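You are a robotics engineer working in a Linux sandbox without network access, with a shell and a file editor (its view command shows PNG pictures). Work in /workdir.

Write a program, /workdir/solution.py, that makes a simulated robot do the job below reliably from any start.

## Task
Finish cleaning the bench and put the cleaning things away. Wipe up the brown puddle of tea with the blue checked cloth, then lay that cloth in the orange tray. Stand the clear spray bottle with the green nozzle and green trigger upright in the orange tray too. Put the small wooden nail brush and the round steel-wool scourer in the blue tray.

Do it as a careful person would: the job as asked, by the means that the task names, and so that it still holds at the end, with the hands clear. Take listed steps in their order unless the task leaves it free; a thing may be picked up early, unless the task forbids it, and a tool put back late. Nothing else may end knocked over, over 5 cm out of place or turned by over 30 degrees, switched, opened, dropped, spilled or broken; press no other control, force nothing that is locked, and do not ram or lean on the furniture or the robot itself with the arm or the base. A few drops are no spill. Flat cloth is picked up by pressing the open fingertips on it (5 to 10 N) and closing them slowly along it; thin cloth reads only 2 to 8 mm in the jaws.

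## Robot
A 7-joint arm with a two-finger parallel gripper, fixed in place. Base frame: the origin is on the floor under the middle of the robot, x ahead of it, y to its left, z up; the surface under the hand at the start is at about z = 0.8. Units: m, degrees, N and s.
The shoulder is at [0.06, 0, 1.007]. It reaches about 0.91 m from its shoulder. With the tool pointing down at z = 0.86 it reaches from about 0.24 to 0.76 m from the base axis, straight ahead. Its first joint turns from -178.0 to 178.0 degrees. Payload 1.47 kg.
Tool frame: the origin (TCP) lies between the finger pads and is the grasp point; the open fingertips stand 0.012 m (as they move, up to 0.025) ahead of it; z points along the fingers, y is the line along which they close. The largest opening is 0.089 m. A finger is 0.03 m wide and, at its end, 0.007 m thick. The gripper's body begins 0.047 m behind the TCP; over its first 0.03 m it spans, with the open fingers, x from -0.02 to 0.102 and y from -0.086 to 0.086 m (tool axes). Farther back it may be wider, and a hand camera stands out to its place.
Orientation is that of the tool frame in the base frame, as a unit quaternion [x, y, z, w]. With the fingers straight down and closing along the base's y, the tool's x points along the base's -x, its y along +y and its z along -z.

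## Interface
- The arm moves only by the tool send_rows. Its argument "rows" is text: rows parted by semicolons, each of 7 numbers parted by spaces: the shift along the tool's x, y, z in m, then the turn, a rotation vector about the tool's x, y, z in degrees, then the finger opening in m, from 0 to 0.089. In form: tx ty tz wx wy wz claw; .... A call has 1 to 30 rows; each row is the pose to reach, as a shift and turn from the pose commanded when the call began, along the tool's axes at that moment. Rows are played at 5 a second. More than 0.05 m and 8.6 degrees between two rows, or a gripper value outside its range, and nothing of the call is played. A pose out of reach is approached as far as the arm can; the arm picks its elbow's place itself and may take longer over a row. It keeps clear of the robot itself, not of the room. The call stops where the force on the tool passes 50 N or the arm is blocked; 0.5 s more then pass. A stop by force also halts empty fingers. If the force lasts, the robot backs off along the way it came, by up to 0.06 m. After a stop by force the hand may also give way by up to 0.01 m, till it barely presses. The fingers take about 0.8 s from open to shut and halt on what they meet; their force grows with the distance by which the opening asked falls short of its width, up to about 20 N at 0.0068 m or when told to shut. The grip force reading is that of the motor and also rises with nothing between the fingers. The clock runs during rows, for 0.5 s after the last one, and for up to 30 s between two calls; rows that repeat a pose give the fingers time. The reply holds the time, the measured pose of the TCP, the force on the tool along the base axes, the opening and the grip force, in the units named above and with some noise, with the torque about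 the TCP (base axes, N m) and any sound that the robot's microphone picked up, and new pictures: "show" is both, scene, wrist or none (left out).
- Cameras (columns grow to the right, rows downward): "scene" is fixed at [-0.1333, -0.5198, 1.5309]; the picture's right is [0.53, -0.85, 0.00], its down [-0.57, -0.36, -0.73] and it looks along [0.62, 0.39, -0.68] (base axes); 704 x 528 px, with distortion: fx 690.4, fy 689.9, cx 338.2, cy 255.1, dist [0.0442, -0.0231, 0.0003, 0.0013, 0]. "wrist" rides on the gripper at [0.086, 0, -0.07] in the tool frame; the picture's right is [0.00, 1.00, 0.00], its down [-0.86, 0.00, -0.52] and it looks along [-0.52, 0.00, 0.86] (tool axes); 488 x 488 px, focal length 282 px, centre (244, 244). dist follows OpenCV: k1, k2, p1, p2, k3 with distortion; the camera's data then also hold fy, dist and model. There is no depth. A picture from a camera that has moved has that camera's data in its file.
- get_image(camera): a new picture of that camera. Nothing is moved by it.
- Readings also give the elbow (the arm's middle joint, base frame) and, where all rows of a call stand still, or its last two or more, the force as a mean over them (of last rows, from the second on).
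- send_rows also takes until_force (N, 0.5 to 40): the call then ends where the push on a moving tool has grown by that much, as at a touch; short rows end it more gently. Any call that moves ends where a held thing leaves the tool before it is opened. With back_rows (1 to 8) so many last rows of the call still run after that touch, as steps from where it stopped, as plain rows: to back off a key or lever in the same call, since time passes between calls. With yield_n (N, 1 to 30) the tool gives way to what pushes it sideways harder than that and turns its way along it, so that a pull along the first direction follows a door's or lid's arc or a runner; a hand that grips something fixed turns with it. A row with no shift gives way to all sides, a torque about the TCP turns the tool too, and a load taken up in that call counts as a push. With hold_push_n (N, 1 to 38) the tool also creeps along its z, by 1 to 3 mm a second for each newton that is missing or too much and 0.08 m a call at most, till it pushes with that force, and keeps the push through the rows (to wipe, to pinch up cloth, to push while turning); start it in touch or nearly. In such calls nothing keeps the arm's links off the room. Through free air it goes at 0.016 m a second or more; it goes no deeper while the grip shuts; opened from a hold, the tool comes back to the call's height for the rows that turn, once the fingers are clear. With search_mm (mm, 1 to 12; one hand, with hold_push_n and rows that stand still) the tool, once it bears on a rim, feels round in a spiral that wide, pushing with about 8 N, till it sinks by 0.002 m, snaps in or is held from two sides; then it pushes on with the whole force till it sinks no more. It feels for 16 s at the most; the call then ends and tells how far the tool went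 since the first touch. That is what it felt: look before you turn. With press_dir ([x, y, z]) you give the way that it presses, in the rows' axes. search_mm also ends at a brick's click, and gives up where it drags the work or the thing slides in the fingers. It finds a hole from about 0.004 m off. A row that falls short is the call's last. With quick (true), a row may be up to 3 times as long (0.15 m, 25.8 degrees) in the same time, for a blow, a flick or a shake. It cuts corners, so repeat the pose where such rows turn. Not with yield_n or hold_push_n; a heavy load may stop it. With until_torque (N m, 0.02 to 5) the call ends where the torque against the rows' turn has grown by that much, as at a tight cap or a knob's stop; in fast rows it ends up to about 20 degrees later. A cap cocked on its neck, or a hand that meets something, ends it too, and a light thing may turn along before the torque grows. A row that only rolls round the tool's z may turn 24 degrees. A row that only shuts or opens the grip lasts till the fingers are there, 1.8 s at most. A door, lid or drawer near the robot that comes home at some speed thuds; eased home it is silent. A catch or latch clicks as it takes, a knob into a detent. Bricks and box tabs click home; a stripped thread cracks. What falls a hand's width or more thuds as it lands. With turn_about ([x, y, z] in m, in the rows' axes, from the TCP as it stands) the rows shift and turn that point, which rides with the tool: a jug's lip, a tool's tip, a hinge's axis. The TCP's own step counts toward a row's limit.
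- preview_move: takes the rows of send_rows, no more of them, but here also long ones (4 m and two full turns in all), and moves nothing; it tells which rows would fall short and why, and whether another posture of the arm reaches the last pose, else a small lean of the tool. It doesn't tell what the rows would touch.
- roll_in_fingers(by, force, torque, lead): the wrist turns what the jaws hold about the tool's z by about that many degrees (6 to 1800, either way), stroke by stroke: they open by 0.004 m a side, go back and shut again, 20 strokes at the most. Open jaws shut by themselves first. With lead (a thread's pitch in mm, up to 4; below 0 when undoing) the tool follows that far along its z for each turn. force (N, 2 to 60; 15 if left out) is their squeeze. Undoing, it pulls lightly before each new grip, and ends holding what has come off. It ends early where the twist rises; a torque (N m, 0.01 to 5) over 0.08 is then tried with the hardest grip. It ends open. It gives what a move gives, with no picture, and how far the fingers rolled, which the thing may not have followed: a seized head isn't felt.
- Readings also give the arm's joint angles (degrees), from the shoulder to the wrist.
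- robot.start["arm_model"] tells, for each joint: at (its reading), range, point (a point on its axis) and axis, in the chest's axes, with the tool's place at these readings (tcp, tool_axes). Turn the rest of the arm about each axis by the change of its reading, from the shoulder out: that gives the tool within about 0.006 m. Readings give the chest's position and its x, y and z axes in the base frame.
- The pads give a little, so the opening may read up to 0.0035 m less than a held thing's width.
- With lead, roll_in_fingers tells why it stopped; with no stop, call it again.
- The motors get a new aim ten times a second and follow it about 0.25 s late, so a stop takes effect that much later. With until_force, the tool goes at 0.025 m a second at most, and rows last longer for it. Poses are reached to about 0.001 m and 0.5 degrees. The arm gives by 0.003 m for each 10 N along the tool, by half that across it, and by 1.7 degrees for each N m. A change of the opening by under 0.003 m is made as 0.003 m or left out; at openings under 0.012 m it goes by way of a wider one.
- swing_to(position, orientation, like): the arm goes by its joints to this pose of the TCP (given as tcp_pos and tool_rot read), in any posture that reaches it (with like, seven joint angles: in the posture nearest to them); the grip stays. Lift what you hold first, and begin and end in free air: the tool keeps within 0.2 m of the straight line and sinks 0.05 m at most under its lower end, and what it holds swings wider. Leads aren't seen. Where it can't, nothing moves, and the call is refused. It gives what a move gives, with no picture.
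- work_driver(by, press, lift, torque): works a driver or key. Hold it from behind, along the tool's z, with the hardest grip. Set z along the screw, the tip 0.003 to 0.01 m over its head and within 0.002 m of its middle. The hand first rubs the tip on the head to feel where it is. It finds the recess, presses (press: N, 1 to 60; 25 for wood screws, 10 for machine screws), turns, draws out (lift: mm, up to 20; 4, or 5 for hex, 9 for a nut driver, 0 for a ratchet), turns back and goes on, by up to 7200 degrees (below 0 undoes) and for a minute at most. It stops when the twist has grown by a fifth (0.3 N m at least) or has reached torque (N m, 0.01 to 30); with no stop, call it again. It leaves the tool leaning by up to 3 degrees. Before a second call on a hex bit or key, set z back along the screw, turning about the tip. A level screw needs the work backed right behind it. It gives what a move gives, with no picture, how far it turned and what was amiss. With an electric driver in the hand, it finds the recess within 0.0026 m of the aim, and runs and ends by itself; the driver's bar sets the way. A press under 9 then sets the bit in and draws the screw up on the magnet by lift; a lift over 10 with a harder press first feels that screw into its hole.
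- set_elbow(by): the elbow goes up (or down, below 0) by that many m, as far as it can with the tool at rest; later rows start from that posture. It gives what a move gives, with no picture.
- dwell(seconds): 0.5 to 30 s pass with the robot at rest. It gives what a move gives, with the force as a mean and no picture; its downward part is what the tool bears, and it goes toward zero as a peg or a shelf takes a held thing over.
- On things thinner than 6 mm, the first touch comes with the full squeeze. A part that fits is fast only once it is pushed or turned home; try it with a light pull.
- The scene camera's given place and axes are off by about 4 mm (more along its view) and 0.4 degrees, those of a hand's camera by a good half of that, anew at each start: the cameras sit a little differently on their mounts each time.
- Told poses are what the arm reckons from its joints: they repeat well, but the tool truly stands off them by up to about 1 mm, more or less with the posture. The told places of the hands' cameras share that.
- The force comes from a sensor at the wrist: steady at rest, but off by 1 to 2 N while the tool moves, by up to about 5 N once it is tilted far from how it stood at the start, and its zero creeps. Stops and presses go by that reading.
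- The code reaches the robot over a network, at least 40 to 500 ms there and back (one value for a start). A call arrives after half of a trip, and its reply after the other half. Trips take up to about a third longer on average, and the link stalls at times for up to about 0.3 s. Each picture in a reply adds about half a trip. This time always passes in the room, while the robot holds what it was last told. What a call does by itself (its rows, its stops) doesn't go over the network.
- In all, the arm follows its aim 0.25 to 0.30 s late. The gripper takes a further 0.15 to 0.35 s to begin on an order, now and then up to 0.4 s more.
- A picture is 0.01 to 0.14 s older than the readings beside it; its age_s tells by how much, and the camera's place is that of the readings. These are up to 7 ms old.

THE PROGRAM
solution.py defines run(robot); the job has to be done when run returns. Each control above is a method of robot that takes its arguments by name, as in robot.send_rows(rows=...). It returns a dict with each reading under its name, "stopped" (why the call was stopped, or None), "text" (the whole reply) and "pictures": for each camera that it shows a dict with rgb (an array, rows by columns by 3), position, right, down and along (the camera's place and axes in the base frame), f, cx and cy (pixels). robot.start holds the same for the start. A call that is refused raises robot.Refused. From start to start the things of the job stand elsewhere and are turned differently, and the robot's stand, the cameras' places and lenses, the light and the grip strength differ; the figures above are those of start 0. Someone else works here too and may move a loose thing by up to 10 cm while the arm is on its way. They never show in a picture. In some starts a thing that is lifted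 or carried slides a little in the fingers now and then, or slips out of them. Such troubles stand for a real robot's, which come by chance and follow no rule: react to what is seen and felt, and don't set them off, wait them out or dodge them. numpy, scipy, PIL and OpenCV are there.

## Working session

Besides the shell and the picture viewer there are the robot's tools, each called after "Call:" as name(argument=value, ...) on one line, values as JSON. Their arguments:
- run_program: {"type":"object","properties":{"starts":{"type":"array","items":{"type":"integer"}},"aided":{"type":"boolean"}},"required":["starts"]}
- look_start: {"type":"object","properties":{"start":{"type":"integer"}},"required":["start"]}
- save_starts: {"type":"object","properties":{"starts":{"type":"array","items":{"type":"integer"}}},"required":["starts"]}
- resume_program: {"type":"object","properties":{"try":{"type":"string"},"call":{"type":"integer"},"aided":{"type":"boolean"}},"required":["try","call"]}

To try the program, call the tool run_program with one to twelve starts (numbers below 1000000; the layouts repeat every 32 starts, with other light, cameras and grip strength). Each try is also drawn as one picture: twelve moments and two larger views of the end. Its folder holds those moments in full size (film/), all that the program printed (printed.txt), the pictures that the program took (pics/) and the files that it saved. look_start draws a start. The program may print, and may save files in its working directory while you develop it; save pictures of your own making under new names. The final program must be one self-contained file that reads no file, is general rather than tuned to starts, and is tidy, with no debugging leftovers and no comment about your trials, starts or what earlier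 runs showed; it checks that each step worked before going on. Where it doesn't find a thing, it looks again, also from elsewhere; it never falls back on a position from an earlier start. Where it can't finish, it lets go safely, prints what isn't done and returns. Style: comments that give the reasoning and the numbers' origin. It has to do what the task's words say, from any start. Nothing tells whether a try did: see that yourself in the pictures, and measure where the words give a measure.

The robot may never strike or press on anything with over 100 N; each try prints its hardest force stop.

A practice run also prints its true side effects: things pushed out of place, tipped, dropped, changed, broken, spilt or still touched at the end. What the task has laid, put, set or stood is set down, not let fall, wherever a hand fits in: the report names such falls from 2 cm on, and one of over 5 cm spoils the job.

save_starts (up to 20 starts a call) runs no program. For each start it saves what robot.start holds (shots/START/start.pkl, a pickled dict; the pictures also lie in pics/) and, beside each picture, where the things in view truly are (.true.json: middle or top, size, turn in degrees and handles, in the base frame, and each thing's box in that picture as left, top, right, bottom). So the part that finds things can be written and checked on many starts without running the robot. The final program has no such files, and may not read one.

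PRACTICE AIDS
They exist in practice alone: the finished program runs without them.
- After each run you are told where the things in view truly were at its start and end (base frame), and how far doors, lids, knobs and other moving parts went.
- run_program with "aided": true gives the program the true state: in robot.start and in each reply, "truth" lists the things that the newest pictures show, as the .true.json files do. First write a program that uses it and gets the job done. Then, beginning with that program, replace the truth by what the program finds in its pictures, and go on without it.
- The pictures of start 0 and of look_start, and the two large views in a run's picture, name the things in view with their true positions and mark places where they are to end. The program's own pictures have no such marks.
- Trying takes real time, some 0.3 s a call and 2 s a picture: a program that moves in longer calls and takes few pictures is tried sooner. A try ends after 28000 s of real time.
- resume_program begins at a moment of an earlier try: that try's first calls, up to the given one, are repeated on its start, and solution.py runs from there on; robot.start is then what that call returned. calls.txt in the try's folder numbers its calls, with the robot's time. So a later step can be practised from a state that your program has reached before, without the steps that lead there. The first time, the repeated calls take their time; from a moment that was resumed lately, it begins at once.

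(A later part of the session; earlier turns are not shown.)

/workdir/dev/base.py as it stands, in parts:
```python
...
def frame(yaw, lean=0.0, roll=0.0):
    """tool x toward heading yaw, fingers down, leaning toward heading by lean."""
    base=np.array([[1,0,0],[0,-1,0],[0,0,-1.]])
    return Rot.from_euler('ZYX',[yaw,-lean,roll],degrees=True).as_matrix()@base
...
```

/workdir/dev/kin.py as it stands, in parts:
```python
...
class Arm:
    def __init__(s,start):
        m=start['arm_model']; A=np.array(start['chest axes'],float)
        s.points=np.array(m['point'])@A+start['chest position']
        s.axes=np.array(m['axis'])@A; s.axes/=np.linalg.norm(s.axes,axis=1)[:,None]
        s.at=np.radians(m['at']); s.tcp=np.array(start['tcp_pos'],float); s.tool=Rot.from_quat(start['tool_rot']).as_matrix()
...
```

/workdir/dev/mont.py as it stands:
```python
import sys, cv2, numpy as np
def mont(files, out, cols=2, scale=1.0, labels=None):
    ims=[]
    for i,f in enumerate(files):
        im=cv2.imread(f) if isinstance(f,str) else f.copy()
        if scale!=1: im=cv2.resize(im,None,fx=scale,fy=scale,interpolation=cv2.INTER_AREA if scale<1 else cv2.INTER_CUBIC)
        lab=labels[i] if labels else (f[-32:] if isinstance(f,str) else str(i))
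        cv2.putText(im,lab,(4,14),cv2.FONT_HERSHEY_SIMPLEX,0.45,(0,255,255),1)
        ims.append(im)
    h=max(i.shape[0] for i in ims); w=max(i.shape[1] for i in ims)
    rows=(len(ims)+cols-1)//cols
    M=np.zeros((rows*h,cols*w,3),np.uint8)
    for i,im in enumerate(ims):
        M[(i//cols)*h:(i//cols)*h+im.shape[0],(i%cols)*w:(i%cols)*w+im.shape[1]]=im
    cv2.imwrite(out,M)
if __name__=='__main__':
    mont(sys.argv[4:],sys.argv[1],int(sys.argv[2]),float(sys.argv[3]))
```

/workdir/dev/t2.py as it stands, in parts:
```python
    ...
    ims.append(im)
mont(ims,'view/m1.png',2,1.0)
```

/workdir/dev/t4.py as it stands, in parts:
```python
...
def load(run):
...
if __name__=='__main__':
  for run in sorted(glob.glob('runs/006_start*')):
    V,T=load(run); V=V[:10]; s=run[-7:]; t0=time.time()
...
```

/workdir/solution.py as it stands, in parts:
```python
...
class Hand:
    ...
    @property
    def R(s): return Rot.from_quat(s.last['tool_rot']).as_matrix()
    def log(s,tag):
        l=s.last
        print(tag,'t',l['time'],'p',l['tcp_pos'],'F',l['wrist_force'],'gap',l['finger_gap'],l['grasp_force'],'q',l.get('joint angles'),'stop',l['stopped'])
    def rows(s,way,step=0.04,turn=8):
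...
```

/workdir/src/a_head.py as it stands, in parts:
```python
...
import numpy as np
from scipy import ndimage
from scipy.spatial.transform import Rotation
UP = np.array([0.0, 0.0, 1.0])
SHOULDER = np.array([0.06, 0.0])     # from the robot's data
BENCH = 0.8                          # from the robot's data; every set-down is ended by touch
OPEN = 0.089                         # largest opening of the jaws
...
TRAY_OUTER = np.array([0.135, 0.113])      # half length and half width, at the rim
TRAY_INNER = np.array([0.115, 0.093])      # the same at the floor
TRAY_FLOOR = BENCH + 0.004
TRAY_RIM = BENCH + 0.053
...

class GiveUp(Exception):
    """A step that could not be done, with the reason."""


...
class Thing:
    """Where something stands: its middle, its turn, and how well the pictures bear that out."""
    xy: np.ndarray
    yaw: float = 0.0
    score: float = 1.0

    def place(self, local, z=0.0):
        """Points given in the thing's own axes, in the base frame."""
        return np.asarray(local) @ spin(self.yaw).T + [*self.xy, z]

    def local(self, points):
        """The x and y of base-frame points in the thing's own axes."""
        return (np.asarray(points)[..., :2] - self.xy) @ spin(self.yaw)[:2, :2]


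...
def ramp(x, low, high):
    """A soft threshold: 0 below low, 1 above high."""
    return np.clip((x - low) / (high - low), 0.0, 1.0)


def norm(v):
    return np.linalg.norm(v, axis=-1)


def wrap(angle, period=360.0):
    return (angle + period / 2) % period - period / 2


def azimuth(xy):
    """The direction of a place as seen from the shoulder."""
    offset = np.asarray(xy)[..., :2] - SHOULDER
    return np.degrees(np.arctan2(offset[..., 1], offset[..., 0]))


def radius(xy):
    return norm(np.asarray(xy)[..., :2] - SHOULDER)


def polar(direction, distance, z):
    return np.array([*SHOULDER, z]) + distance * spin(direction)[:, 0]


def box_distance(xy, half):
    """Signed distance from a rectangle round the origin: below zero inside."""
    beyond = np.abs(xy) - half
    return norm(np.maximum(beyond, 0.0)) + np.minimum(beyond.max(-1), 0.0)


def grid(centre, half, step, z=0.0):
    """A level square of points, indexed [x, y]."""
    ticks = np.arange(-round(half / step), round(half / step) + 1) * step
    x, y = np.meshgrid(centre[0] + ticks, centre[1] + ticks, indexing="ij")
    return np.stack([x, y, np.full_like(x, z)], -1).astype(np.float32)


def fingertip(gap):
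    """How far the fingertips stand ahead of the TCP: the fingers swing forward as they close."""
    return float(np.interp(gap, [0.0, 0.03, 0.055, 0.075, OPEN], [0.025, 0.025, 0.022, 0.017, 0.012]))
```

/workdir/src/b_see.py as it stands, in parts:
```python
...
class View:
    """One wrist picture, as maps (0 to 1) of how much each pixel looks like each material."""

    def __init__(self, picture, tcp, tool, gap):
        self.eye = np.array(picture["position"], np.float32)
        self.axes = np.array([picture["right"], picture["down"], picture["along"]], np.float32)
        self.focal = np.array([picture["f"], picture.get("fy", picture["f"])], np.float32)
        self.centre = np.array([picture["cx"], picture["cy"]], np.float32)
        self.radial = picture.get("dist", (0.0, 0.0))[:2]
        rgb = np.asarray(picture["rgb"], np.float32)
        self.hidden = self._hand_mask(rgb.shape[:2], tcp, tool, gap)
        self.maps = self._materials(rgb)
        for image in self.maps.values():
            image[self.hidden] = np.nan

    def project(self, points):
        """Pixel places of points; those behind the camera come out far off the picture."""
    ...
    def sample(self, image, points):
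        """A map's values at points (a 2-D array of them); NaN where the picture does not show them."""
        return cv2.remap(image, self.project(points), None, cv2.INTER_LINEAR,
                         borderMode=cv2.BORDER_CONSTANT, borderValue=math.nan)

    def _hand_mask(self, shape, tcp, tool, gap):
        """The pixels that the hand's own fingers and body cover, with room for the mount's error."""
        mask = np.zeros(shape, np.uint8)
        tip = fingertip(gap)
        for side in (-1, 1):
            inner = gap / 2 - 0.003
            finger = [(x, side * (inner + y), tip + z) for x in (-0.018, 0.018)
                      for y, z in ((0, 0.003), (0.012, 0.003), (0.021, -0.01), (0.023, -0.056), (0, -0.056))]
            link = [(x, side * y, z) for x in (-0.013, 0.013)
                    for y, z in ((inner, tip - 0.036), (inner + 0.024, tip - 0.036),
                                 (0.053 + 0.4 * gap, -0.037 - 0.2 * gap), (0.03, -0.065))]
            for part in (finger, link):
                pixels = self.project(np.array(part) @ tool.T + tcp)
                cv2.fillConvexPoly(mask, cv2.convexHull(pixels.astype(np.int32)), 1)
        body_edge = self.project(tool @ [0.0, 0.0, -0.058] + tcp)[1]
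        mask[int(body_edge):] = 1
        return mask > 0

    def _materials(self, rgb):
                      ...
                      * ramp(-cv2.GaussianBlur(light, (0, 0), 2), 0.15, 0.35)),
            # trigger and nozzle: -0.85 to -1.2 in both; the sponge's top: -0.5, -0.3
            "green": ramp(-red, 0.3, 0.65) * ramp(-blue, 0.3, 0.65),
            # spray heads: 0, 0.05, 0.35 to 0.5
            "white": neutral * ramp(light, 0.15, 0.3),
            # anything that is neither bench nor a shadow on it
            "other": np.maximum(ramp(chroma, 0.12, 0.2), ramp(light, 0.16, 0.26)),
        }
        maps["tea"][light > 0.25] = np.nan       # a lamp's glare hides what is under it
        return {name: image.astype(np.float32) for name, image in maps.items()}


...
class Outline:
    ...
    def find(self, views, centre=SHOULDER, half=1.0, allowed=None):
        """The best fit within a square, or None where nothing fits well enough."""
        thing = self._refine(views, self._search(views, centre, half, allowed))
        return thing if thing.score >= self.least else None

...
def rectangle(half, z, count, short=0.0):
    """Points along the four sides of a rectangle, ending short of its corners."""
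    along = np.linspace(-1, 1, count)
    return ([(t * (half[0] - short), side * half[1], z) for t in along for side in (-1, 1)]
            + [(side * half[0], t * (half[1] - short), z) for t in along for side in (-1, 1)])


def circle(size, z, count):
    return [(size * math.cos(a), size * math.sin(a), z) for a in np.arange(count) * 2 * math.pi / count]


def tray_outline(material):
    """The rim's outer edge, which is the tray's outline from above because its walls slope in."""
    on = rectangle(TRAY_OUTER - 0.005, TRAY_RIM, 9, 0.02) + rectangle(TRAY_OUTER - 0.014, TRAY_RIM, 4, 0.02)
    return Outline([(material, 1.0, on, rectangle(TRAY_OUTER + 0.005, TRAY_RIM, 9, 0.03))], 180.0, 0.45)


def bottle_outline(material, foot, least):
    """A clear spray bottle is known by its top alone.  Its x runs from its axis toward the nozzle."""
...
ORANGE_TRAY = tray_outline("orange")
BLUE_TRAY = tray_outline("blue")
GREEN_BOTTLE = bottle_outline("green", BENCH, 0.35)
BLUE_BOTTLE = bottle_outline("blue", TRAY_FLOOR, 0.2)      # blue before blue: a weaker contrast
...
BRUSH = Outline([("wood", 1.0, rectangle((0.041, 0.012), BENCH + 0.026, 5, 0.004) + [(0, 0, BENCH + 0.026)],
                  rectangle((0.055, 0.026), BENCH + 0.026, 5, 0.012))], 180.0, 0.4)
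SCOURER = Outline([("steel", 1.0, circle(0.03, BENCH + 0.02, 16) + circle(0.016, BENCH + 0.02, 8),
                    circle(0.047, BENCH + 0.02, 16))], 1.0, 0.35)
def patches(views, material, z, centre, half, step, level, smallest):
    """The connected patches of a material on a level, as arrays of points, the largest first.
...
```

```bash
cd /workdir; cat > src/c_room.py <<'E'

# -------------------------------------------------------------------------------------- the room

# Shapes are sets of balls (x, y, z, radius) in a thing's own axes, with z up from its foot.
BOTTLE_BALLS = np.array(
    [(*point, 0.01) for point in circle(0.03, 0.01, 8)]                                         # foot
    + [(0, 0, 0.04, 0.04), (0, 0, 0.062, 0.04), (0, 0, 0.085, 0.04), (0, 0, 0.108, 0.04)]       # body
    + [(0, 0, 0.135, 0.032), (0, 0, 0.165, 0.023), (0, 0, 0.19, 0.023), (0, 0, 0.21, 0.021)]    # neck
    + [(0, 0, 0.235, 0.017), (-0.008, 0, 0.257, 0.018), (0.012, 0, 0.257, 0.018), (0.032, 0, 0.257, 0.018),
       (-0.032, 0, 0.262, 0.01), (0.056, 0, 0.264, 0.011)]                                      # head
    + [(0.047, 0, 0.234, 0.012), (0.066, 0, 0.219, 0.01), (0.086, 0, 0.205, 0.009)])            # trigger
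BRUSH_BALLS = np.array([(x, y, z, 0.009) for x in (-0.039, -0.02, 0.0, 0.02, 0.039)
                        for y in (-0.009, 0.009) for z in (0.009, 0.025)])
SCOURER_BALLS = np.array([(*point, 0.0175) for point in circle(0.0195, 0.0175, 8)])
# The pinched cloth hangs as a bundle 0.11 long and 0.045 wide, 0.07 below the TCP.
BUNDLE_BALLS = np.array([(x, 0, z, 0.024) for x in (-0.036, -0.012, 0.012, 0.036) for z in (0.024, 0.045)])
BUNDLE_DROP = 0.07


def standing(balls, thing, foot):
    """A shape's balls in the base frame."""
    return np.column_stack([thing.place(balls[:, :3], foot), balls[:, 3]])


class Room:
    """What the arm must keep clear of: the trays, the things of known shape, and all other clutter."""

    CELL = 0.008

    def __init__(self):
        self.trays = {}
        self.balls = {}
        self.corner = self.field = None

    def distance(self, points):
        """How far points are from the nearest thing (the bench apart); below zero inside one."""
        flat = points.reshape(-1, 3).astype(np.float32)
        nearest = np.full(len(flat), 0.1, np.float32)
        if self.field is not None:
            nearest = ndimage.map_coordinates(self.field, ((flat - self.corner) / self.CELL).T, order=1, cval=0.1)
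        low = flat[:, 2] < TRAY_RIM + 0.1
        for tray in self.trays.values():
            xy, z = tray.local(flat[low]), flat[low, 2]
            slope = 0.009 * ramp(z, TRAY_FLOOR, TRAY_RIM)        # the walls lean out to a rim 0.01 wide
            sideways = np.maximum(box_distance(xy, TRAY_OUTER), -box_distance(xy, TRAY_INNER) + slope)
            nearest[low] = np.minimum(nearest[low], box_distance(np.column_stack([sideways, z - TRAY_RIM]) + 1, 1.0))
        for balls in self.balls.values():
            middle = balls[:, :3].mean(0)
            near = norm(flat - middle) < (norm(balls[:, :3] - middle) + balls[:, 3]).max() + 0.1
            apart = spatial.distance.cdist(flat[near], balls[:, :3]) - balls[:, 3]
            nearest[near] = np.minimum(nearest[near], apart.min(1))
        return nearest.reshape(points.shape[:-1])

    def floor(self, points):
        """The height of the bare surface under points."""
        inside = [box_distance(tray.local(points), TRAY_OUTER) < 0 for tray in self.trays.values()]
        return np.where(np.any(inside, 0), TRAY_FLOOR, BENCH)

    def map_clutter(self, views, flat_things):
        """Carve out the space through which the views see the bench; the rest may be solid.

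        The known things are left out of the vote, as they have better models.  What remains is
        taken as solid from its top down, because the hand only ever comes from above.
        """
        hulls = [tray.place(rectangle(TRAY_OUTER + 0.008, z, 2)) for tray in self.trays.values()
                 for z in (BENCH, TRAY_RIM)]
        hulls += [np.concatenate([balls[:, :3] + (balls[:, 3:] + 0.007) * way for way in circle(1.0, 0.0, 8)])
                  for balls in self.balls.values()]
        hulls += [np.concatenate([np.insert(patch, 2, BENCH, 1) + way for way in circle(0.015, 0.0, 8)])
                  for patch in flat_things]
        votes = []
        for view in views:
            known = np.zeros(view.hidden.shape, np.uint8)
            for hull in hulls:
                cv2.fillConvexPoly(known, cv2.convexHull(view.project(hull).astype(np.int32)), 1)
            votes.append(np.where(known, np.float32(np.nan), view.maps["other"]))
        cells = grid(SHOULDER, 1.0, self.CELL, BENCH)
        heights = np.arange(0.0, 0.42, self.CELL)
        top = np.full(cells.shape[:2], -1.0)
        for z in heights[heights < 0.3][1:]:          # nothing on a cleaning bench is taller
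            samples = np.array([view.sample(vote, cells + z * UP) for view, vote in zip(views, votes)])
            count = np.isfinite(samples).sum(0)
            solid = (count >= 3) & (np.nansum(samples, 0) > 0.8 * count)
            top[ndimage.binary_opening(solid, np.ones((2, 2)))] = z
        self.top = top
        solid = heights <= top[..., None]
        field = ndimage.distance_transform_edt(~solid) - ndimage.distance_transform_edt(solid) + solid - 0.5
        self.corner, self.field = cells[0, 0], np.minimum(field * self.CELL, 0.1).astype(np.float32)
E
sed -i 's/^from scipy import ndimage$/from scipy import ndimage, spatial/' src/a_head.py
cat src/a_head.py src/b_see.py src/c_room.py > dev/see.py
cat > dev/t5.py <<'E'
import sys; sys.path.insert(0,'dev')
from t4 import *
ims=[]
for st in sys.argv[1:]:
    V,T=load('runs/006_start'+st); V=V[:10]; t0=time.time()
    room=Room(); room.trays={'o':ORANGE_TRAY.find(V),'b':BLUE_TRAY.find(V)}; bt=room.trays['b']
    room.balls={'g':standing(BOTTLE_BALLS,GREEN_BOTTLE.find(V),BENCH),'br':standing(BRUSH_BALLS,BRUSH.find(V),BENCH),'s':standing(SCOURER_BALLS,SCOURER.find(V),BENCH)}
    bb=BLUE_BOTTLE.find(V,bt.xy,0.12,lambda p:box_distance(bt.local(p),TRAY_INNER)<-0.03)
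    if bb: room.balls['bb']=standing(BOTTLE_BALLS,bb,TRAY_FLOOR)
    C=patches(V,'checks',BENCH+0.008,SHOULDER,1.0,0.003,0.35,0.03); P=patches(V,'tea',BENCH,SHOULDER,1.0,0.002,0.4,0.008)
    print(st,bb,'cloth',[(c.mean(0).round(3).tolist(),round(len(c)*9e-6,4)) for c in C],'tea',[(c.mean(0).round(3).tolist(),round(len(c)*4e-6,4)) for c in P[:5]])
    t1=time.time(); room.map_clutter(V,C[:1]+P[:1]); print(t1-t0,time.time()-t1)
    G=grid((0.5,0.05),0.72,0.002,BENCH+0.02)
    S=np.array([[v.sample(np.where(v.hidden,np.nan,v.rgb[...,k]).astype(np.float32),G) for k in (2,1,0)] for v in V])
    top=np.nan_to_num(np.nanmedian(S,0)).transpose(1,2,0).astype(np.uint8)
    ij=np.clip(np.round((G[...,:2]-room.corner[:2])/room.CELL).astype(int),0,len(room.top)-1); H=room.top[ij[...,0],ij[...,1]]
    col=cv2.applyColorMap(np.clip(H/0.3*255,0,255).astype(np.uint8),cv2.COLORMAP_JET); o=top.copy(); o[H>0]=col[H>0]
    ims+=[np.ascontiguousarray(top[::-1,::-1][80:560]),np.ascontiguousarray(o[::-1,::-1][80:560])]
mont(ims,'view/m1.png',2,1.0)
E
python dev/t5.py 3 28 8 2>&1 | grep -v Warn
```

```text
  top=np.nan_to_num(np.nanmedian(S,0)).transpose(1,2,0).astype(np.uint8)
3 Thing(xy=array([ 0.9, -0.1]), yaw=np.float64(-8.147067378501788), score=0.7858430955984763) cloth [([0.425, -0.282], 0.0144), ([0.888, -0.08], 0.0091), ([0.426, 0.502], 0.0044)] tea [([0.461, -0.082], 0.0049)]
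2.8964085578918457 1.909874677658081
28 Thing(xy=array([0.7, 0. ]), yaw=np.float64(170.12974867932752), score=0.607070928982326) cloth [([0.326, -0.227], 0.0143), ([0.684, 0.016], 0.0081), ([0.318, 0.55], 0.0055), ([0.3, 0.468], 0.0008)] tea [([0.359, -0.027], 0.0049)]
2.8503525257110596 1.8316855430603027
8 Thing(xy=array([0.8, 0.1]), yaw=np.float64(83.44949269473398), score=0.740310395700591) cloth [([0.377, -0.227], 0.0145), ([0.793, 0.076], 0.0087), ([0.374, 0.559], 0.0042)] tea [([0.41, -0.027], 0.005)]
2.835175037384033 1.784761667251587
```

View /workdir/view/m1.png

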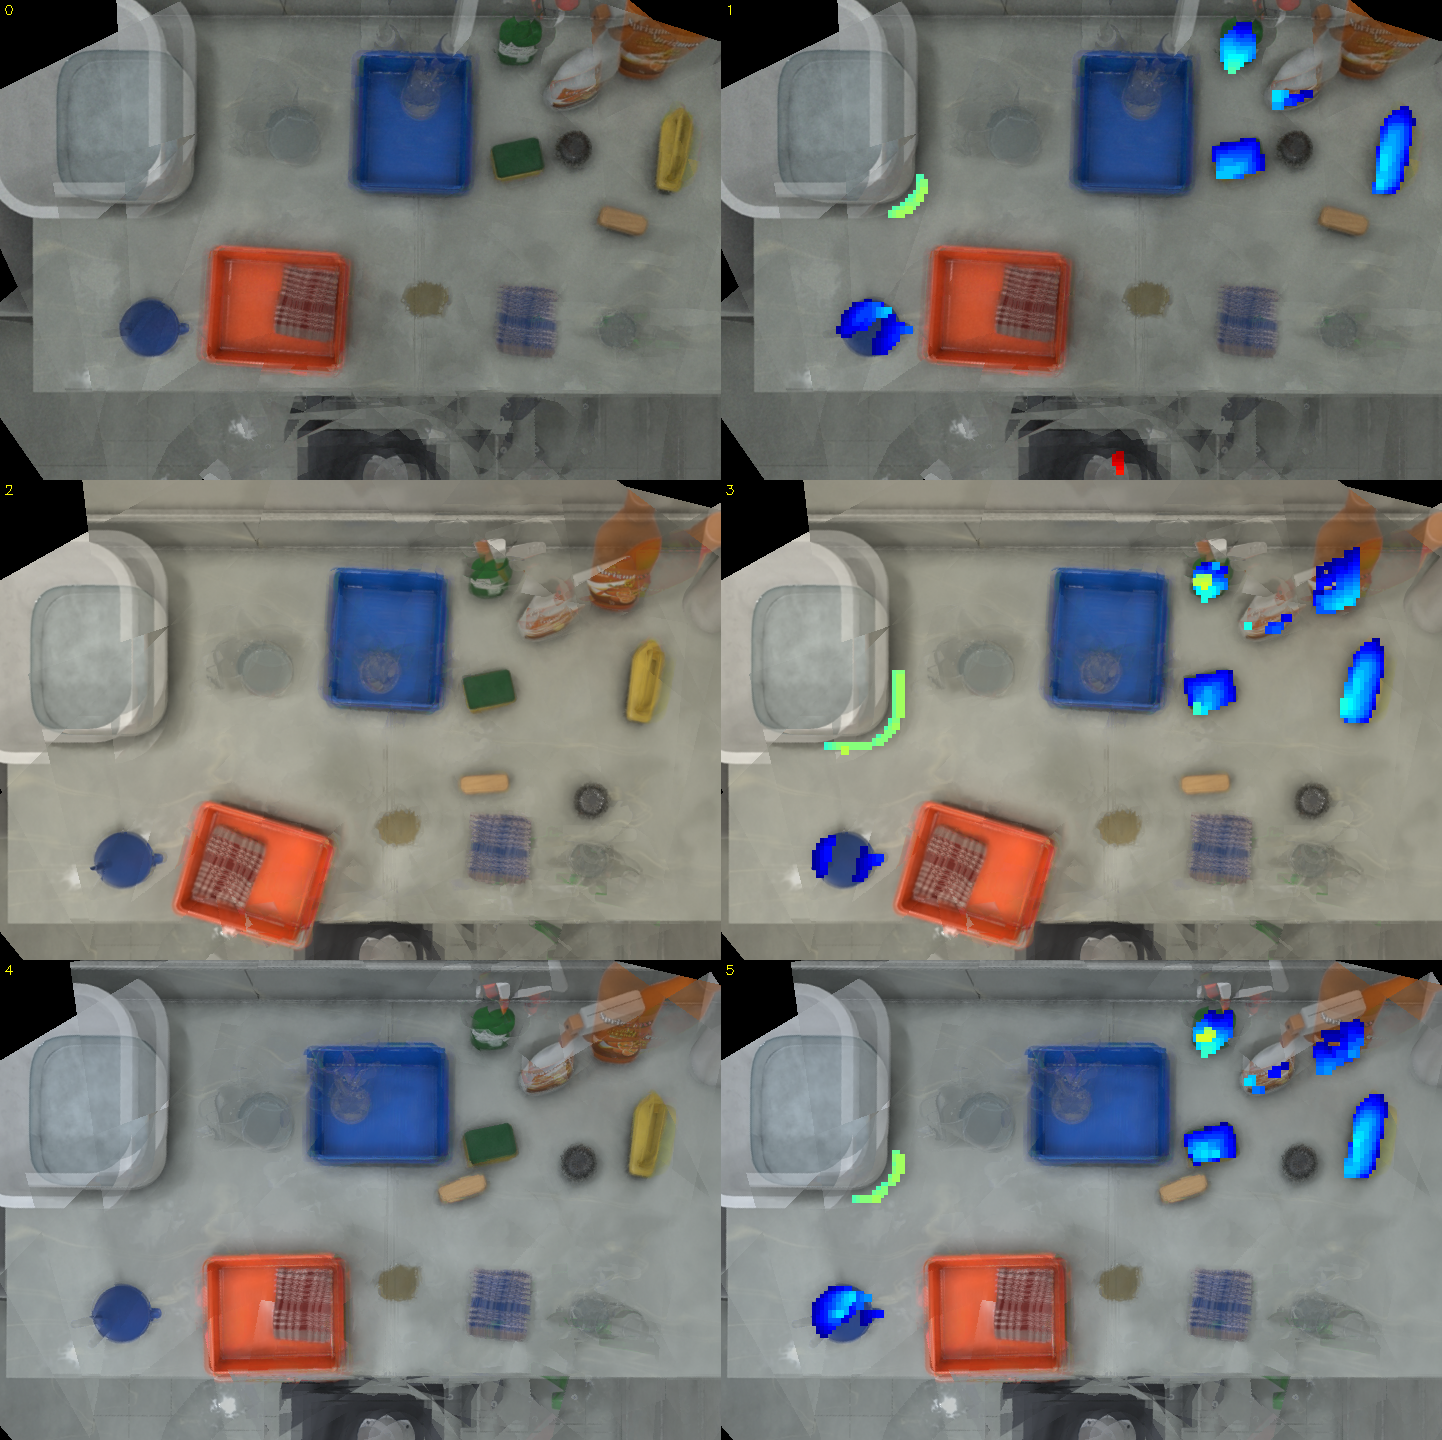

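```bash
cd /workdir; cat > dev/t6.py <<'E'
import sys; sys.path.insert(0,'dev')
from t4 import *
ims=[]
for st,ks in (('3',(6,7,10)),('28',(6,7,10))):
    V,T=load('runs/006_start'+st)
    for k in ks:
        v=V[k]; m=v.maps['other']; o=v.rgb[...,::-1].astype(np.float32).copy()
        a=np.nan_to_num(m)[...,None]; o2=o*(1-0.6*a)+0.6*a*np.array([255,0,255]); o2[v.hidden]=o[v.hidden]*0.5+(0,80,0)
        ims.append(np.vstack([o[:240],o2]).astype(np.uint8))
mont(ims,'view/m1.png',3,1.0)
E
python dev/t6.py
```

```text
(no output)
```

View /workdir/view/m1.png

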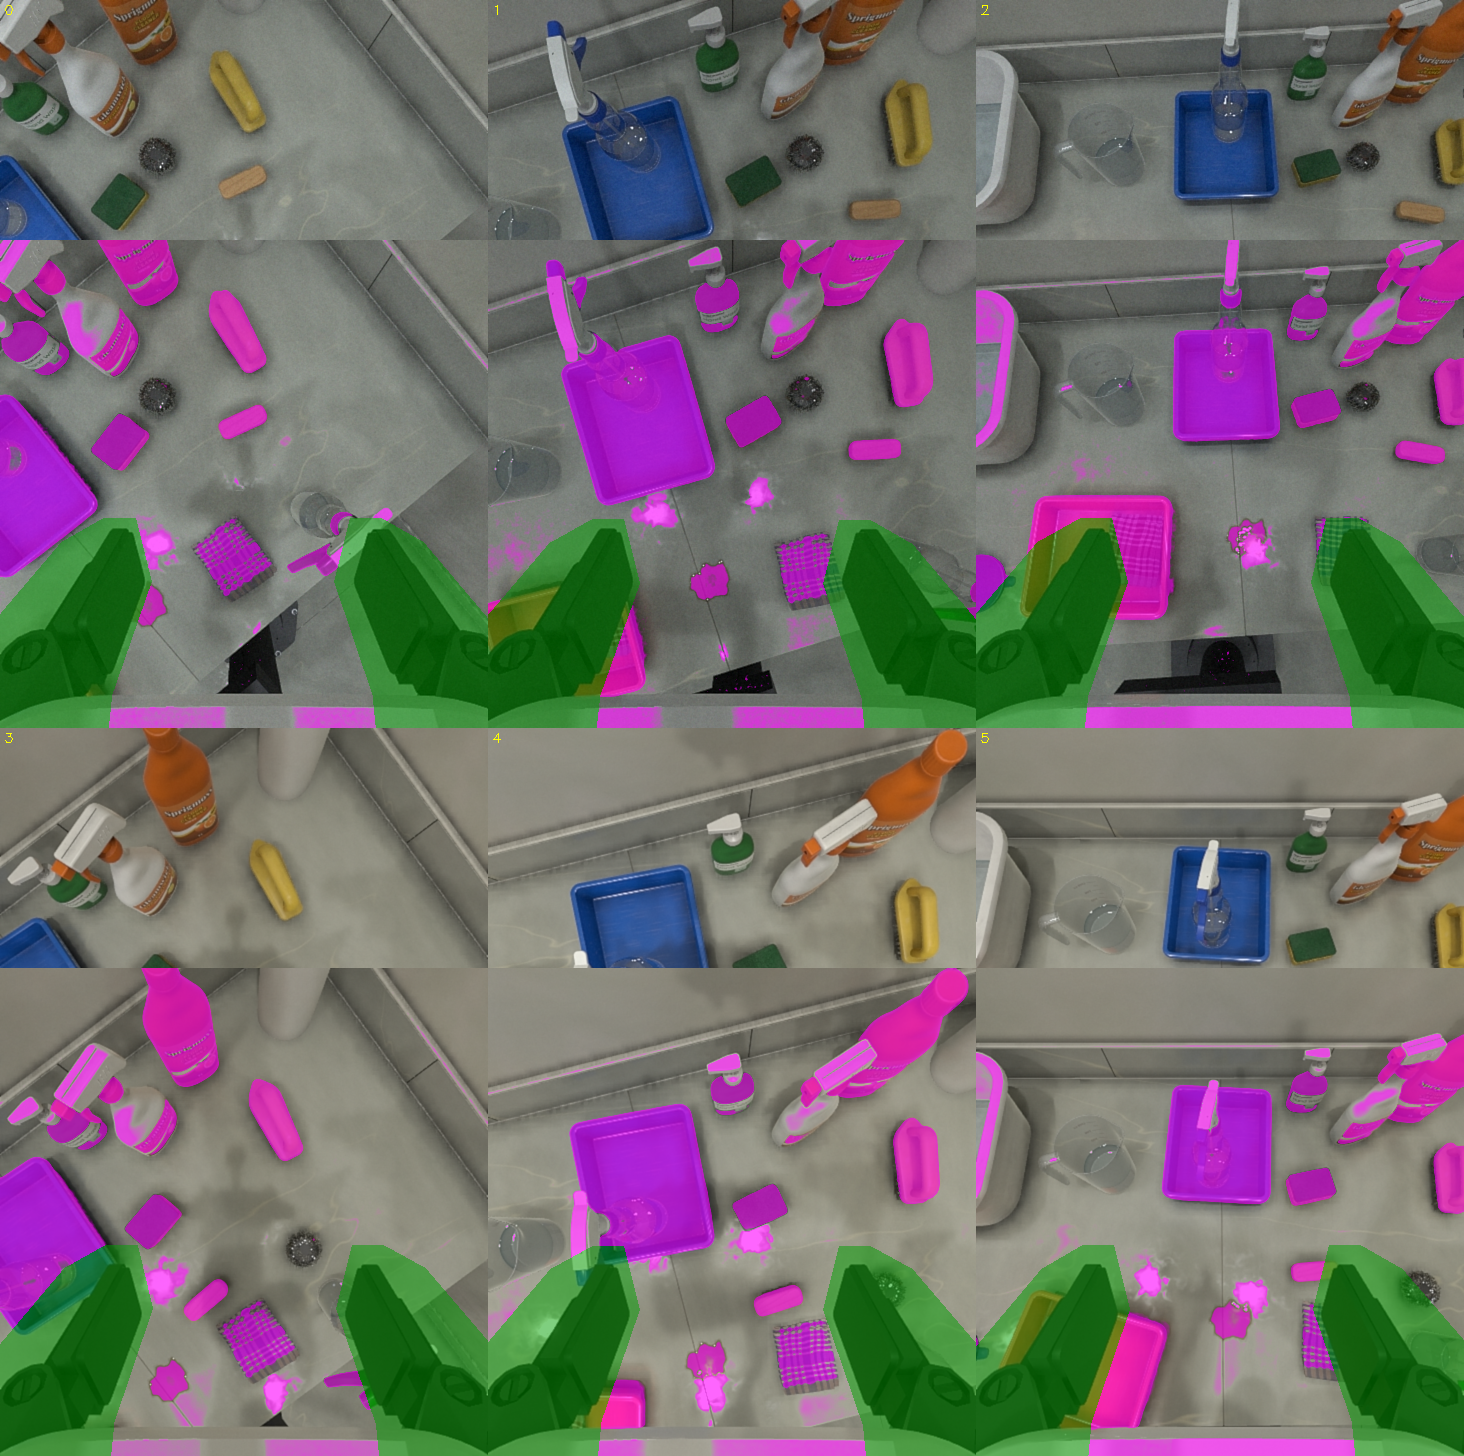

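```bash
cd /workdir; python - <<'E'
import re
s=open('src/b_see.py').read()
s=s.replace("tool @ [0.0, 0.0, -0.058] + tcp","tool @ [0.026, 0.0, -0.046] + tcp")
s=s.replace("body_edge = self.project(tool @ [0.026, 0.0, -0.046] + tcp)[1]\n        mask[int(body_edge):] = 1\n",
 "mask[round(0.905 * shape[0]):] = 1        # the gripper's body fills the lowest rows\n")
s=s.replace("def __init__(self, picture, tcp, tool, gap):","def __init__(self, picture, tcp, tool, gap, load=None):")
s=s.replace("self._hand_mask(rgb.shape[:2], tcp, tool, gap)","self._hand_mask(rgb.shape[:2], tcp, tool, gap, load)")
s=s.replace("def _hand_mask(self, shape, tcp, tool, gap):","def _hand_mask(self, shape, tcp, tool, gap, load):")
s=s.replace('''        """The pixels that the hand's own fingers and body cover, with room for the mount's error."""
        mask = np.zeros(shape, np.uint8)
''','''        """The pixels that the hand and its load cover, with room for the mount's error."""
        mask = np.zeros(shape, np.uint8)
        parts = [] if load is None else [ball_points(load.balls, 0.01)]
''')
s=s.replace('''            for part in (finger, link):
                pixels = self.project(np.array(part) @ tool.T + tcp)
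                cv2.fillConvexPoly(mask, cv2.convexHull(pixels.astype(np.int32)), 1)
''','''            parts += [finger, link]
        for part in parts:
            self.cover(mask, np.array(part) @ tool.T + tcp)
''')
s=s.replace('''    def _hand_mask(''','''    def cover(self, mask, points):
        """Fill the outline of some points in a mask."""
        cv2.fillConvexPoly(mask, cv2.convexHull(self.project(points).astype(np.int32)), 1)

    def _hand_mask(''')
s=s.replace('''        maps["tea"][light > 0.25]''','''        # in the orange tray, whatever is neither orange nor glare is cloth
        maps["fabric"] = (1 - maps["orange"]) * (1 - ramp(cv2.GaussianBlur(light, (0, 0), 2), -0.22, -0.02))
        maps["tea"][light > 0.25]''')
s=s.replace('''def circle(size, z, count):
    return [(size * math.cos(a), size * math.sin(a), z) for a in np.arange(count) * 2 * math.pi / count]


''','')
open('src/b_see.py','w').write(s)
s=open('src/a_head.py').read()
s=s.replace('''def fingertip(gap):''','''def circle(size, z, count):
    return [(size * math.cos(a), size * math.sin(a), z) for a in np.arange(count) * 2 * math.pi / count]


def ball_points(balls, margin):
    """Points on the surface of balls (x, y, z, radius), grown by a margin."""
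    ways = circle(1.0, 0.0, 8) + circle(0.7, 0.7, 4) + circle(0.7, -0.7, 4)
    return np.concatenate([balls[:, :3] + (balls[:, 3:] + margin) * way for way in ways])


def fingertip(gap):''')
s=s.replace('''class GiveUp(Exception):
    """A step that could not be done, with the reason."""
''','''class Mishap(Exception):
    """Something did not go as planned; the step is begun again from a fresh look."""
''')
open('src/a_head.py','w').write(s)
s=open('src/c_room.py').read()
s=s.replace('''        hulls += [np.concatenate([balls[:, :3] + (balls[:, 3:] + 0.007) * way for way in circle(1.0, 0.0, 8)])
                  for balls in self.balls.values()]
''','''        hulls += [ball_points(balls, 0.007) for balls in self.balls.values()]
''')
s=s.replace('''                cv2.fillConvexPoly(known, cv2.convexHull(view.project(hull).astype(np.int32)), 1)
            votes.append(np.where(known, np.float32(np.nan), view.maps["other"]))
''','''                view.cover(known, hull)
            # White bottles are grey where shaded: closing joins their labels, highlights and caps.
            vote = cv2.morphologyEx(np.nan_to_num(view.maps["other"]) * (1 - known), cv2.MORPH_CLOSE,
                                    cv2.getStructuringElement(cv2.MORPH_ELLIPSE, (21, 21)))
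            votes.append(np.where(known | view.hidden, np.float32(np.nan), vote))
''')
s=s.replace('''
    def floor(self, points):
        """The height of the bare surface under points."""
        inside = [box_distance(tray.local(points), TRAY_OUTER) < 0 for tray in self.trays.values()]
        return np.where(np.any(inside, 0), TRAY_FLOOR, BENCH)
''','')
open('src/c_room.py','w').write(s)
E
cat > src/d_move.py <<'E'


# ---------------------------------------------------------------------------------------- moving
# A pose is (x, y, z, yaw, lean, roll) of the TCP.  With all three angles at zero the fingers point
# down and the camera's side of the hand faces +x; lean tips the fingers toward the camera's side.

def frames(poses):
    """The tool's axes, as the columns of a matrix, at each pose."""
    poses = np.asarray(poses, float)
    turns = Rotation.from_euler("ZYX", poses[..., 3:].reshape(-1, 3) * [1, -1, 1], degrees=True)
    return turns.as_matrix().reshape(*poses.shape[:-1], 3, 3) * [1, -1, -1]


def carried(points, poses):
    """Points given in the tool's axes, in the base frame at each pose."""
    return points[:, :3] @ np.swapaxes(frames(poses), -1, -2) + np.asarray(poses)[..., None, :3]


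def lowest(balls, poses):
    """The height of the lowest point of balls that ride on the tool."""
    return (carried(balls, poses)[..., 2] - balls[:, 3]).min(-1)


def span(moves):
    """The length of moves, a turn counting as the arc that the camera on its stalk sweeps."""
    return norm(moves[..., :3]) + np.radians(norm(moves[..., 3:])) * 0.12


def finger_balls(gap):
    tip = fingertip(gap)
    return np.array([(x, side * (gap / 2 + y), tip - back, size) for side in (-1, 1)
                     for y, back, size, xs in ((0.0035, 0.005, 0.005, (-0.0105, -0.0035, 0.0035, 0.0105)),
                                               (0.007, 0.017, 0.008, (-0.008, 0.008)),
                                               (0.007, 0.031, 0.008, (-0.008, 0.008))) for x in xs])


def hand_balls(gap):
    """The whole hand, measured from pictures; all but the fingers has 0.005 m added for safety."""
    knuckle = np.array([0, gap / 2 + 0.009, fingertip(gap) - 0.046, 0.012])
    corner = np.array([0, 0.04 + 0.38 * gap, -0.044 - 0.27 * gap, 0.011])
    root = np.array([0, 0.035, -0.09, 0.011])
    links = [ball * [1, side, 1, 1] for side in (-1, 1)
             for ball in (knuckle, (knuckle + corner) / 2, corner, (corner + root) / 2)]
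    body = [(0, y, z, size) for z, size, ys in ((-0.072, 0.028, (-0.025, 0, 0.025)), (-0.1, 0.034, (-0.018, 0.018)),
                                                (-0.13, 0.038, (-0.014, 0.014))) for y in ys]
    flange = [(0, 0, z, 0.041) for z in (-0.165, -0.205, -0.245)] + [(0, -0.05, -0.165, 0.011)]
    camera = [(0.093, 0, -0.082, 0.02), (0.065, 0, -0.1, 0.014), (-0.042, 0, -0.09, 0.02), (-0.042, 0, -0.108, 0.02)]
    return np.vstack([finger_balls(gap), np.array(links + body + flange + camera) + [0, 0, 0, 0.005]])


@dataclass
class Load:
    """A thing in the jaws: its balls, its middle and its upward axis, all in the tool's axes."""
    balls: np.ndarray
    middle: np.ndarray
    upward: np.ndarray

    @classmethod
    def grasped(cls, balls, thing, foot, pose):
        tool = frames(pose)
        inside = (thing.place(balls[:, :3], foot) - pose[:3]) @ tool
        middle = (thing.place([0, 0, balls[:, 2].mean()], foot) - pose[:3]) @ tool
        return cls(np.column_stack([inside, balls[:, 3]]), middle, tool[2])


class Arm:
    """The arm's kinematics, for many postures at once.  Joint angles are in radians here."""

    # Radii of the balls in `links`, from pictures of the arm, with 0.01 m added for the posture's doubt.
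    RADII = np.array([0.042, 0.042, 0.043, 0.043, 0.045, 0.047, 0.05, 0.05, 0.055, 0.06, 0.06, 0.06]) + 0.01

    def __init__(self, start):
        model, chest = start["arm_model"], np.array(start["chest axes"])
        self.points = np.array(model["point"]) @ chest + start["chest position"]
        self.axes = np.array(model["axis"]) @ chest
        self.axes /= norm(self.axes)[:, None]
        self.tcp = np.array(model["tcp"]) @ chest + start["chest position"]
        self.tool = (np.array(model["tool_axes"]) @ chest).T
        self.angles, self.limits = np.radians(model["at"]), np.radians(model["range"])

    def forward(self, joints):
        """A point on each joint's axis, each axis, the TCP and the tool's axes."""
        turn, shift = np.tile(np.eye(3), (len(joints), 1, 1)), np.zeros((len(joints), 3))
        points, axes = [], []
        for point, axis, angle in zip(self.points, self.axes, (joints - self.angles).T[..., None, None]):
            points.append(turn @ point + shift)
            axes.append(turn @ axis)
            cross = np.cross(np.eye(3), axis)
            turn = turn @ (np.eye(3) + np.sin(angle) * cross + (1 - np.cos(angle)) * (cross @ cross))
            shift = points[-1] - turn @ point
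        return np.stack(points, 1), np.stack(axes, 1), turn @ self.tcp + shift, turn @ self.tool

    def follow(self, joints, paths):
        """The postures along paths, with the least joint motion, as the arm's own controller takes them."""
        joints = np.tile(joints, (len(paths), 1))
        postures = []
        for goal, goal_tool in zip(paths[..., :3].swapaxes(0, 1), frames(paths).swapaxes(0, 1)):
            for _ in range(2):
                points, axes, tcp, tool = self.forward(joints)
                jacobian = np.concatenate([np.cross(axes, tcp[:, None] - points), axes], 2)
                error = np.concatenate([goal - tcp, np.cross(tool, goal_tool, axis=1).sum(2) / 2], 1)
                damped = jacobian.swapaxes(1, 2) @ jacobian + 1e-4 * np.eye(6)
                step = (jacobian @ np.linalg.solve(damped, error[..., None]))[..., 0]
                joints = joints + step / np.maximum(1.0, np.abs(step).max(1, keepdims=True) / 0.5)
            postures.append(joints)
        return np.stack(postures, 1)

    def links(self, joints, goals):
        """Ball centres along the arm, and each posture's strain: 0 when easy, 1 or more when barred."""
        points, axes, tcp, tool = self.forward(joints)
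        shoulder, elbow, wrist = points[:, 1], points[:, 3], points[:, 5]
        across, along, aside = axes[:, 3], axes[:, 4], -axes[:, 5]        # the forearm's end lies to one side
        centres = [(wrist + tcp - 0.245 * tool[..., 2]) / 2, wrist, wrist + 0.05 * aside,
                   wrist - 0.05 * along + 0.045 * aside, wrist - 0.1 * along + 0.02 * aside,
                   wrist - 0.15 * along, wrist - 0.2 * along, wrist - 0.25 * along,
                   (wrist - 0.22 * along + elbow) / 2, elbow + 0.045 * across, elbow - 0.045 * across,
                   0.7 * elbow + 0.3 * shoulder - 0.04 * across]
        spare = np.minimum(joints - self.limits[:, 0], self.limits[:, 1] - joints).min(1)
        strain = np.max([ramp(norm(tcp - goals[:, :3]), 0.001, 0.1) * 30,        # falls short
                         ramp(norm(wrist - shoulder), 0.62, 0.65) * 1.25,        # straight at 0.649 m
                         ramp(-np.degrees(joints[:, 5]), -25.0, 10.0) * 2,       # a straight wrist spins
                         ramp(-np.degrees(spare), -15.0, 9.0) * 2,               # a joint's end stop
                         ramp(-radius(goals), -0.25, -0.13) * 2], 0)             # the robot's own column
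        return np.stack(centres, 1), strain


def optimise(cost, low, high, count, given=()):
    """Sample a box, then ever closer round the best samples.  Returns samples and costs, best first."""
    random = np.random.default_rng(0)
    low, high = np.array(low, float), np.array(high, float)
    samples = np.vstack([*given, random.uniform(low, high, (count, len(low)))])
    costs = cost(samples)
    for spread in (0.15, 0.08, 0.04, 0.02):
        parents = samples[random.choice(np.argsort(costs)[:max(8, count // 60)], count // 3)]
        children = np.clip(parents + random.normal(0, spread, parents.shape) * (high - low), low, high)
        samples, costs = np.vstack([samples, children]), np.concatenate([costs, cost(children)])
    order = np.argsort(costs)
    return samples[order], costs[order]


def resample(corners, count):
    """Evenly spaced poses along a chain of straight moves, without the first."""
    along = np.concatenate([[0.0], np.cumsum(span(np.diff(corners, axis=0)) + 1e-9)])
    marks = np.linspace(0, along[-1], count + 1)[1:]
    return np.column_stack([np.interp(marks, along, column) for column in corners.T])


class Hand:
    """The real arm: sends poses as rows, and keeps the latest reading and what the jaws hold."""

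    def __init__(self, robot):
        self.robot, self.reading = robot, robot.start
        self.opening, self.load = OPEN, None

    @property
    def tool(self):
        return Rotation.from_quat(self.reading["tool_rot"]).as_matrix()

    @property
    def pose(self):
        angles = Rotation.from_matrix(self.tool * [1, -1, -1]).as_euler("ZYX", degrees=True)
        return self.unwound(np.array([*self.reading["tcp_pos"], *(angles * [1, -1, 1])]))

    @property
    def joints(self):
        return np.radians(self.reading["joint angles"])

    @property
    def gap(self):
        return self.reading["finger_gap"]

    @staticmethod
    def unwound(poses):
        """The yaw is counted from "camera outward", so that no turn runs into the last joint's stop."""
        poses = np.array(poses, float)
        poses[..., 3] = azimuth(poses) + wrap(poses[..., 3] - azimuth(poses))
        return poses

    def send(self, poses, openings=None, **options):
        """Play poses as one call.  Returns why it was stopped, if it was."""
        poses = np.array(poses, float)
        openings = [self.opening] * len(poses) if openings is None else openings
        shifts = (poses[:, :3] - self.reading["tcp_pos"]) @ self.tool
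        turns = Rotation.from_matrix(self.tool.T @ frames(poses)).as_rotvec(degrees=True)
        rows = "; ".join(" ".join(f"{value:.5f}" for value in row) for row in np.column_stack([shifts, turns, openings]))
        self.reading, self.opening = self.robot.send_rows(rows=rows, **options), float(openings[-1])
        return self.reading["stopped"]

    def rows(self, corners, step):
        """Rows from here through some poses, at most `step` m and 6 degrees apart."""
        rows = [self.pose]
        for corner in corners:
            move = np.array(corner, float) - rows[-1]
            move[3] = move[3] if abs(wrap(move[3])) > 30 else wrap(move[3])
            count = max(1, math.ceil(norm(move[:3]) / step), math.ceil(np.abs(move[3:]).sum() / 6))
            rows += list(rows[-1] + move * np.arange(1, count + 1)[:, None] / count)
        return rows[1:]

    def move(self, *corners, step=0.04):
        """Go through free air.  The last row is repeated, so that the arm is at rest for a picture."""
        rows = self.rows(corners, step)
        rows.append(rows[-1])
        for first in range(0, len(rows), 28):
            if self.send(rows[first:first + 28]):
                raise Mishap(self.reading["stopped"])
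        if norm(self.pose[:3] - rows[-1][:3]) > 0.01:
            raise Mishap("the arm fell short of its pose")

    def feel(self, goal, force, step=0.005):
        """Go slowly toward a pose.  Returns whether something was touched on the way."""
        rows = self.rows([goal], step)
        for first in range(0, len(rows), 30):
            stopped = self.send(rows[first:first + 30], until_force=force)
            if stopped and "force" not in stopped:
                raise Mishap(stopped)
            if stopped:
                return True
        return False

    def grip(self, opening, rows, **options):
        """Work the jaws evenly over so many rows, and give them three more to arrive."""
        openings = [*np.linspace(min(self.gap, OPEN), opening, rows + 1)[1:], *[opening] * 3]
        return self.send([self.pose] * len(openings), openings, **options)

    def swing(self, pose):
        """Go by the joints, high above everything, into the posture with the elbow straight up."""
        like = [float(azimuth(pose)), -10.0, 0.0, 85.0, 0.0, 75.0, float(azimuth(pose) - pose[3])]
        try:
            self.reading = self.robot.swing_to(position=[float(v) for v in pose[:3]], like=like,
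                                               orientation=Rotation.from_matrix(frames(pose)).as_quat().tolist())
        except self.robot.Refused:
            pass            # rows reach the same pose, in a less tidy posture
        self.move(pose)

    def look(self):
        picture = self.robot.get_image(camera="wrist")["pictures"]["wrist"]
        return View(picture, self.pose[:3], self.tool, self.gap, self.load)
E
cat > src/e_dev.py <<'E'

def run(robot):
    hand=Hand(robot); sc=robot.start['pictures']['scene']
    aim=azimuth(np.array(sc['position'])+np.array(sc['along'])*(BENCH-sc['position'][2])/sc['along'][2])
    p=hand.pose; p[2]=1.22; hand.move(p)
    for a in (-66,-33,0,33,66):
        hand.swing(np.array([*polar(aim+a,0.36,1.3),aim+a,28,0])); hand.look()
    for a in (54,32,10,-12,-34):
        hand.swing(np.array([*polar(aim+a,0.56,1.25),aim+a,42,0])); hand.look()
E
cat > dev/wrap.py <<'E'


# ======================= development logging (not part of the final program)
import pickle as _pk, time as _tm, traceback as _tb
class _Spy:
    def __init__(s,robot):
        s.r=robot; s.start=robot.start; s.Refused=robot.Refused; s.log=open('log.txt','w'); s.calls=[]; s.last=robot.start; s.n=0; s.t0=_tm.time()
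        s.calls.append(('start',{}, {k:v for k,v in robot.start.items()}))
    def note(s,*a):
        print(*a,file=s.log,flush=True)
    def __getattr__(s,name):
        f=getattr(s.r,name)
        def g(**kw):
            try: r=f(**kw)
            except s.Refused as e:
                s.note('REFUSED',name,e); raise
            s.n+=1; s.calls.append((name,kw,r))
            if name=='get_image': s.note(s.n,'image',kw.get('camera')); s.calls[-1][2]['reading']={k:v for k,v in s.last.items() if k!='pictures'}
            elif 'tcp_pos' in r:
                s.last=r; o={k:v for k,v in kw.items() if k not in('rows','position','orientation','like')}
                s.note(s.n,name,kw['rows'].count(';')+1 if 'rows' in kw else '',o or '','t',r['time'],'p',r['tcp_pos'],'F',r['wrist_force'],'gap',r['finger_gap'],'q',[round(v) for v in r['joint angles']],'STOP '+r['stopped'][:150] if r['stopped'] else '', ' '.join(l for l in r['text'].split('\n') if 'sound' in l or 'heard' in l))
            return r
        return g
_run=run
def run(robot):
    global _spy
    _spy=_Spy(robot); np.set_printoptions(precision=3,suppress=True,linewidth=200)
    try:
        if '_hook' in globals(): _hook(_spy)
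        _run(_spy)
    except Exception:
        _spy.note(_tb.format_exc()); print(_tb.format_exc()[-600:])
    finally:
        _spy.note('real',round(_tm.time()-_spy.t0)); _pk.dump(_spy.calls,open('calls.pkl','wb'))
E
cat src/a_head.py src/b_see.py src/c_room.py src/d_move.py src/e_dev.py dev/wrap.py > solution.py; python -c "import solution"; df -h /workdir | tail -1
```

```text
/dev/vda        252G  1.8G   80G   3% /
```

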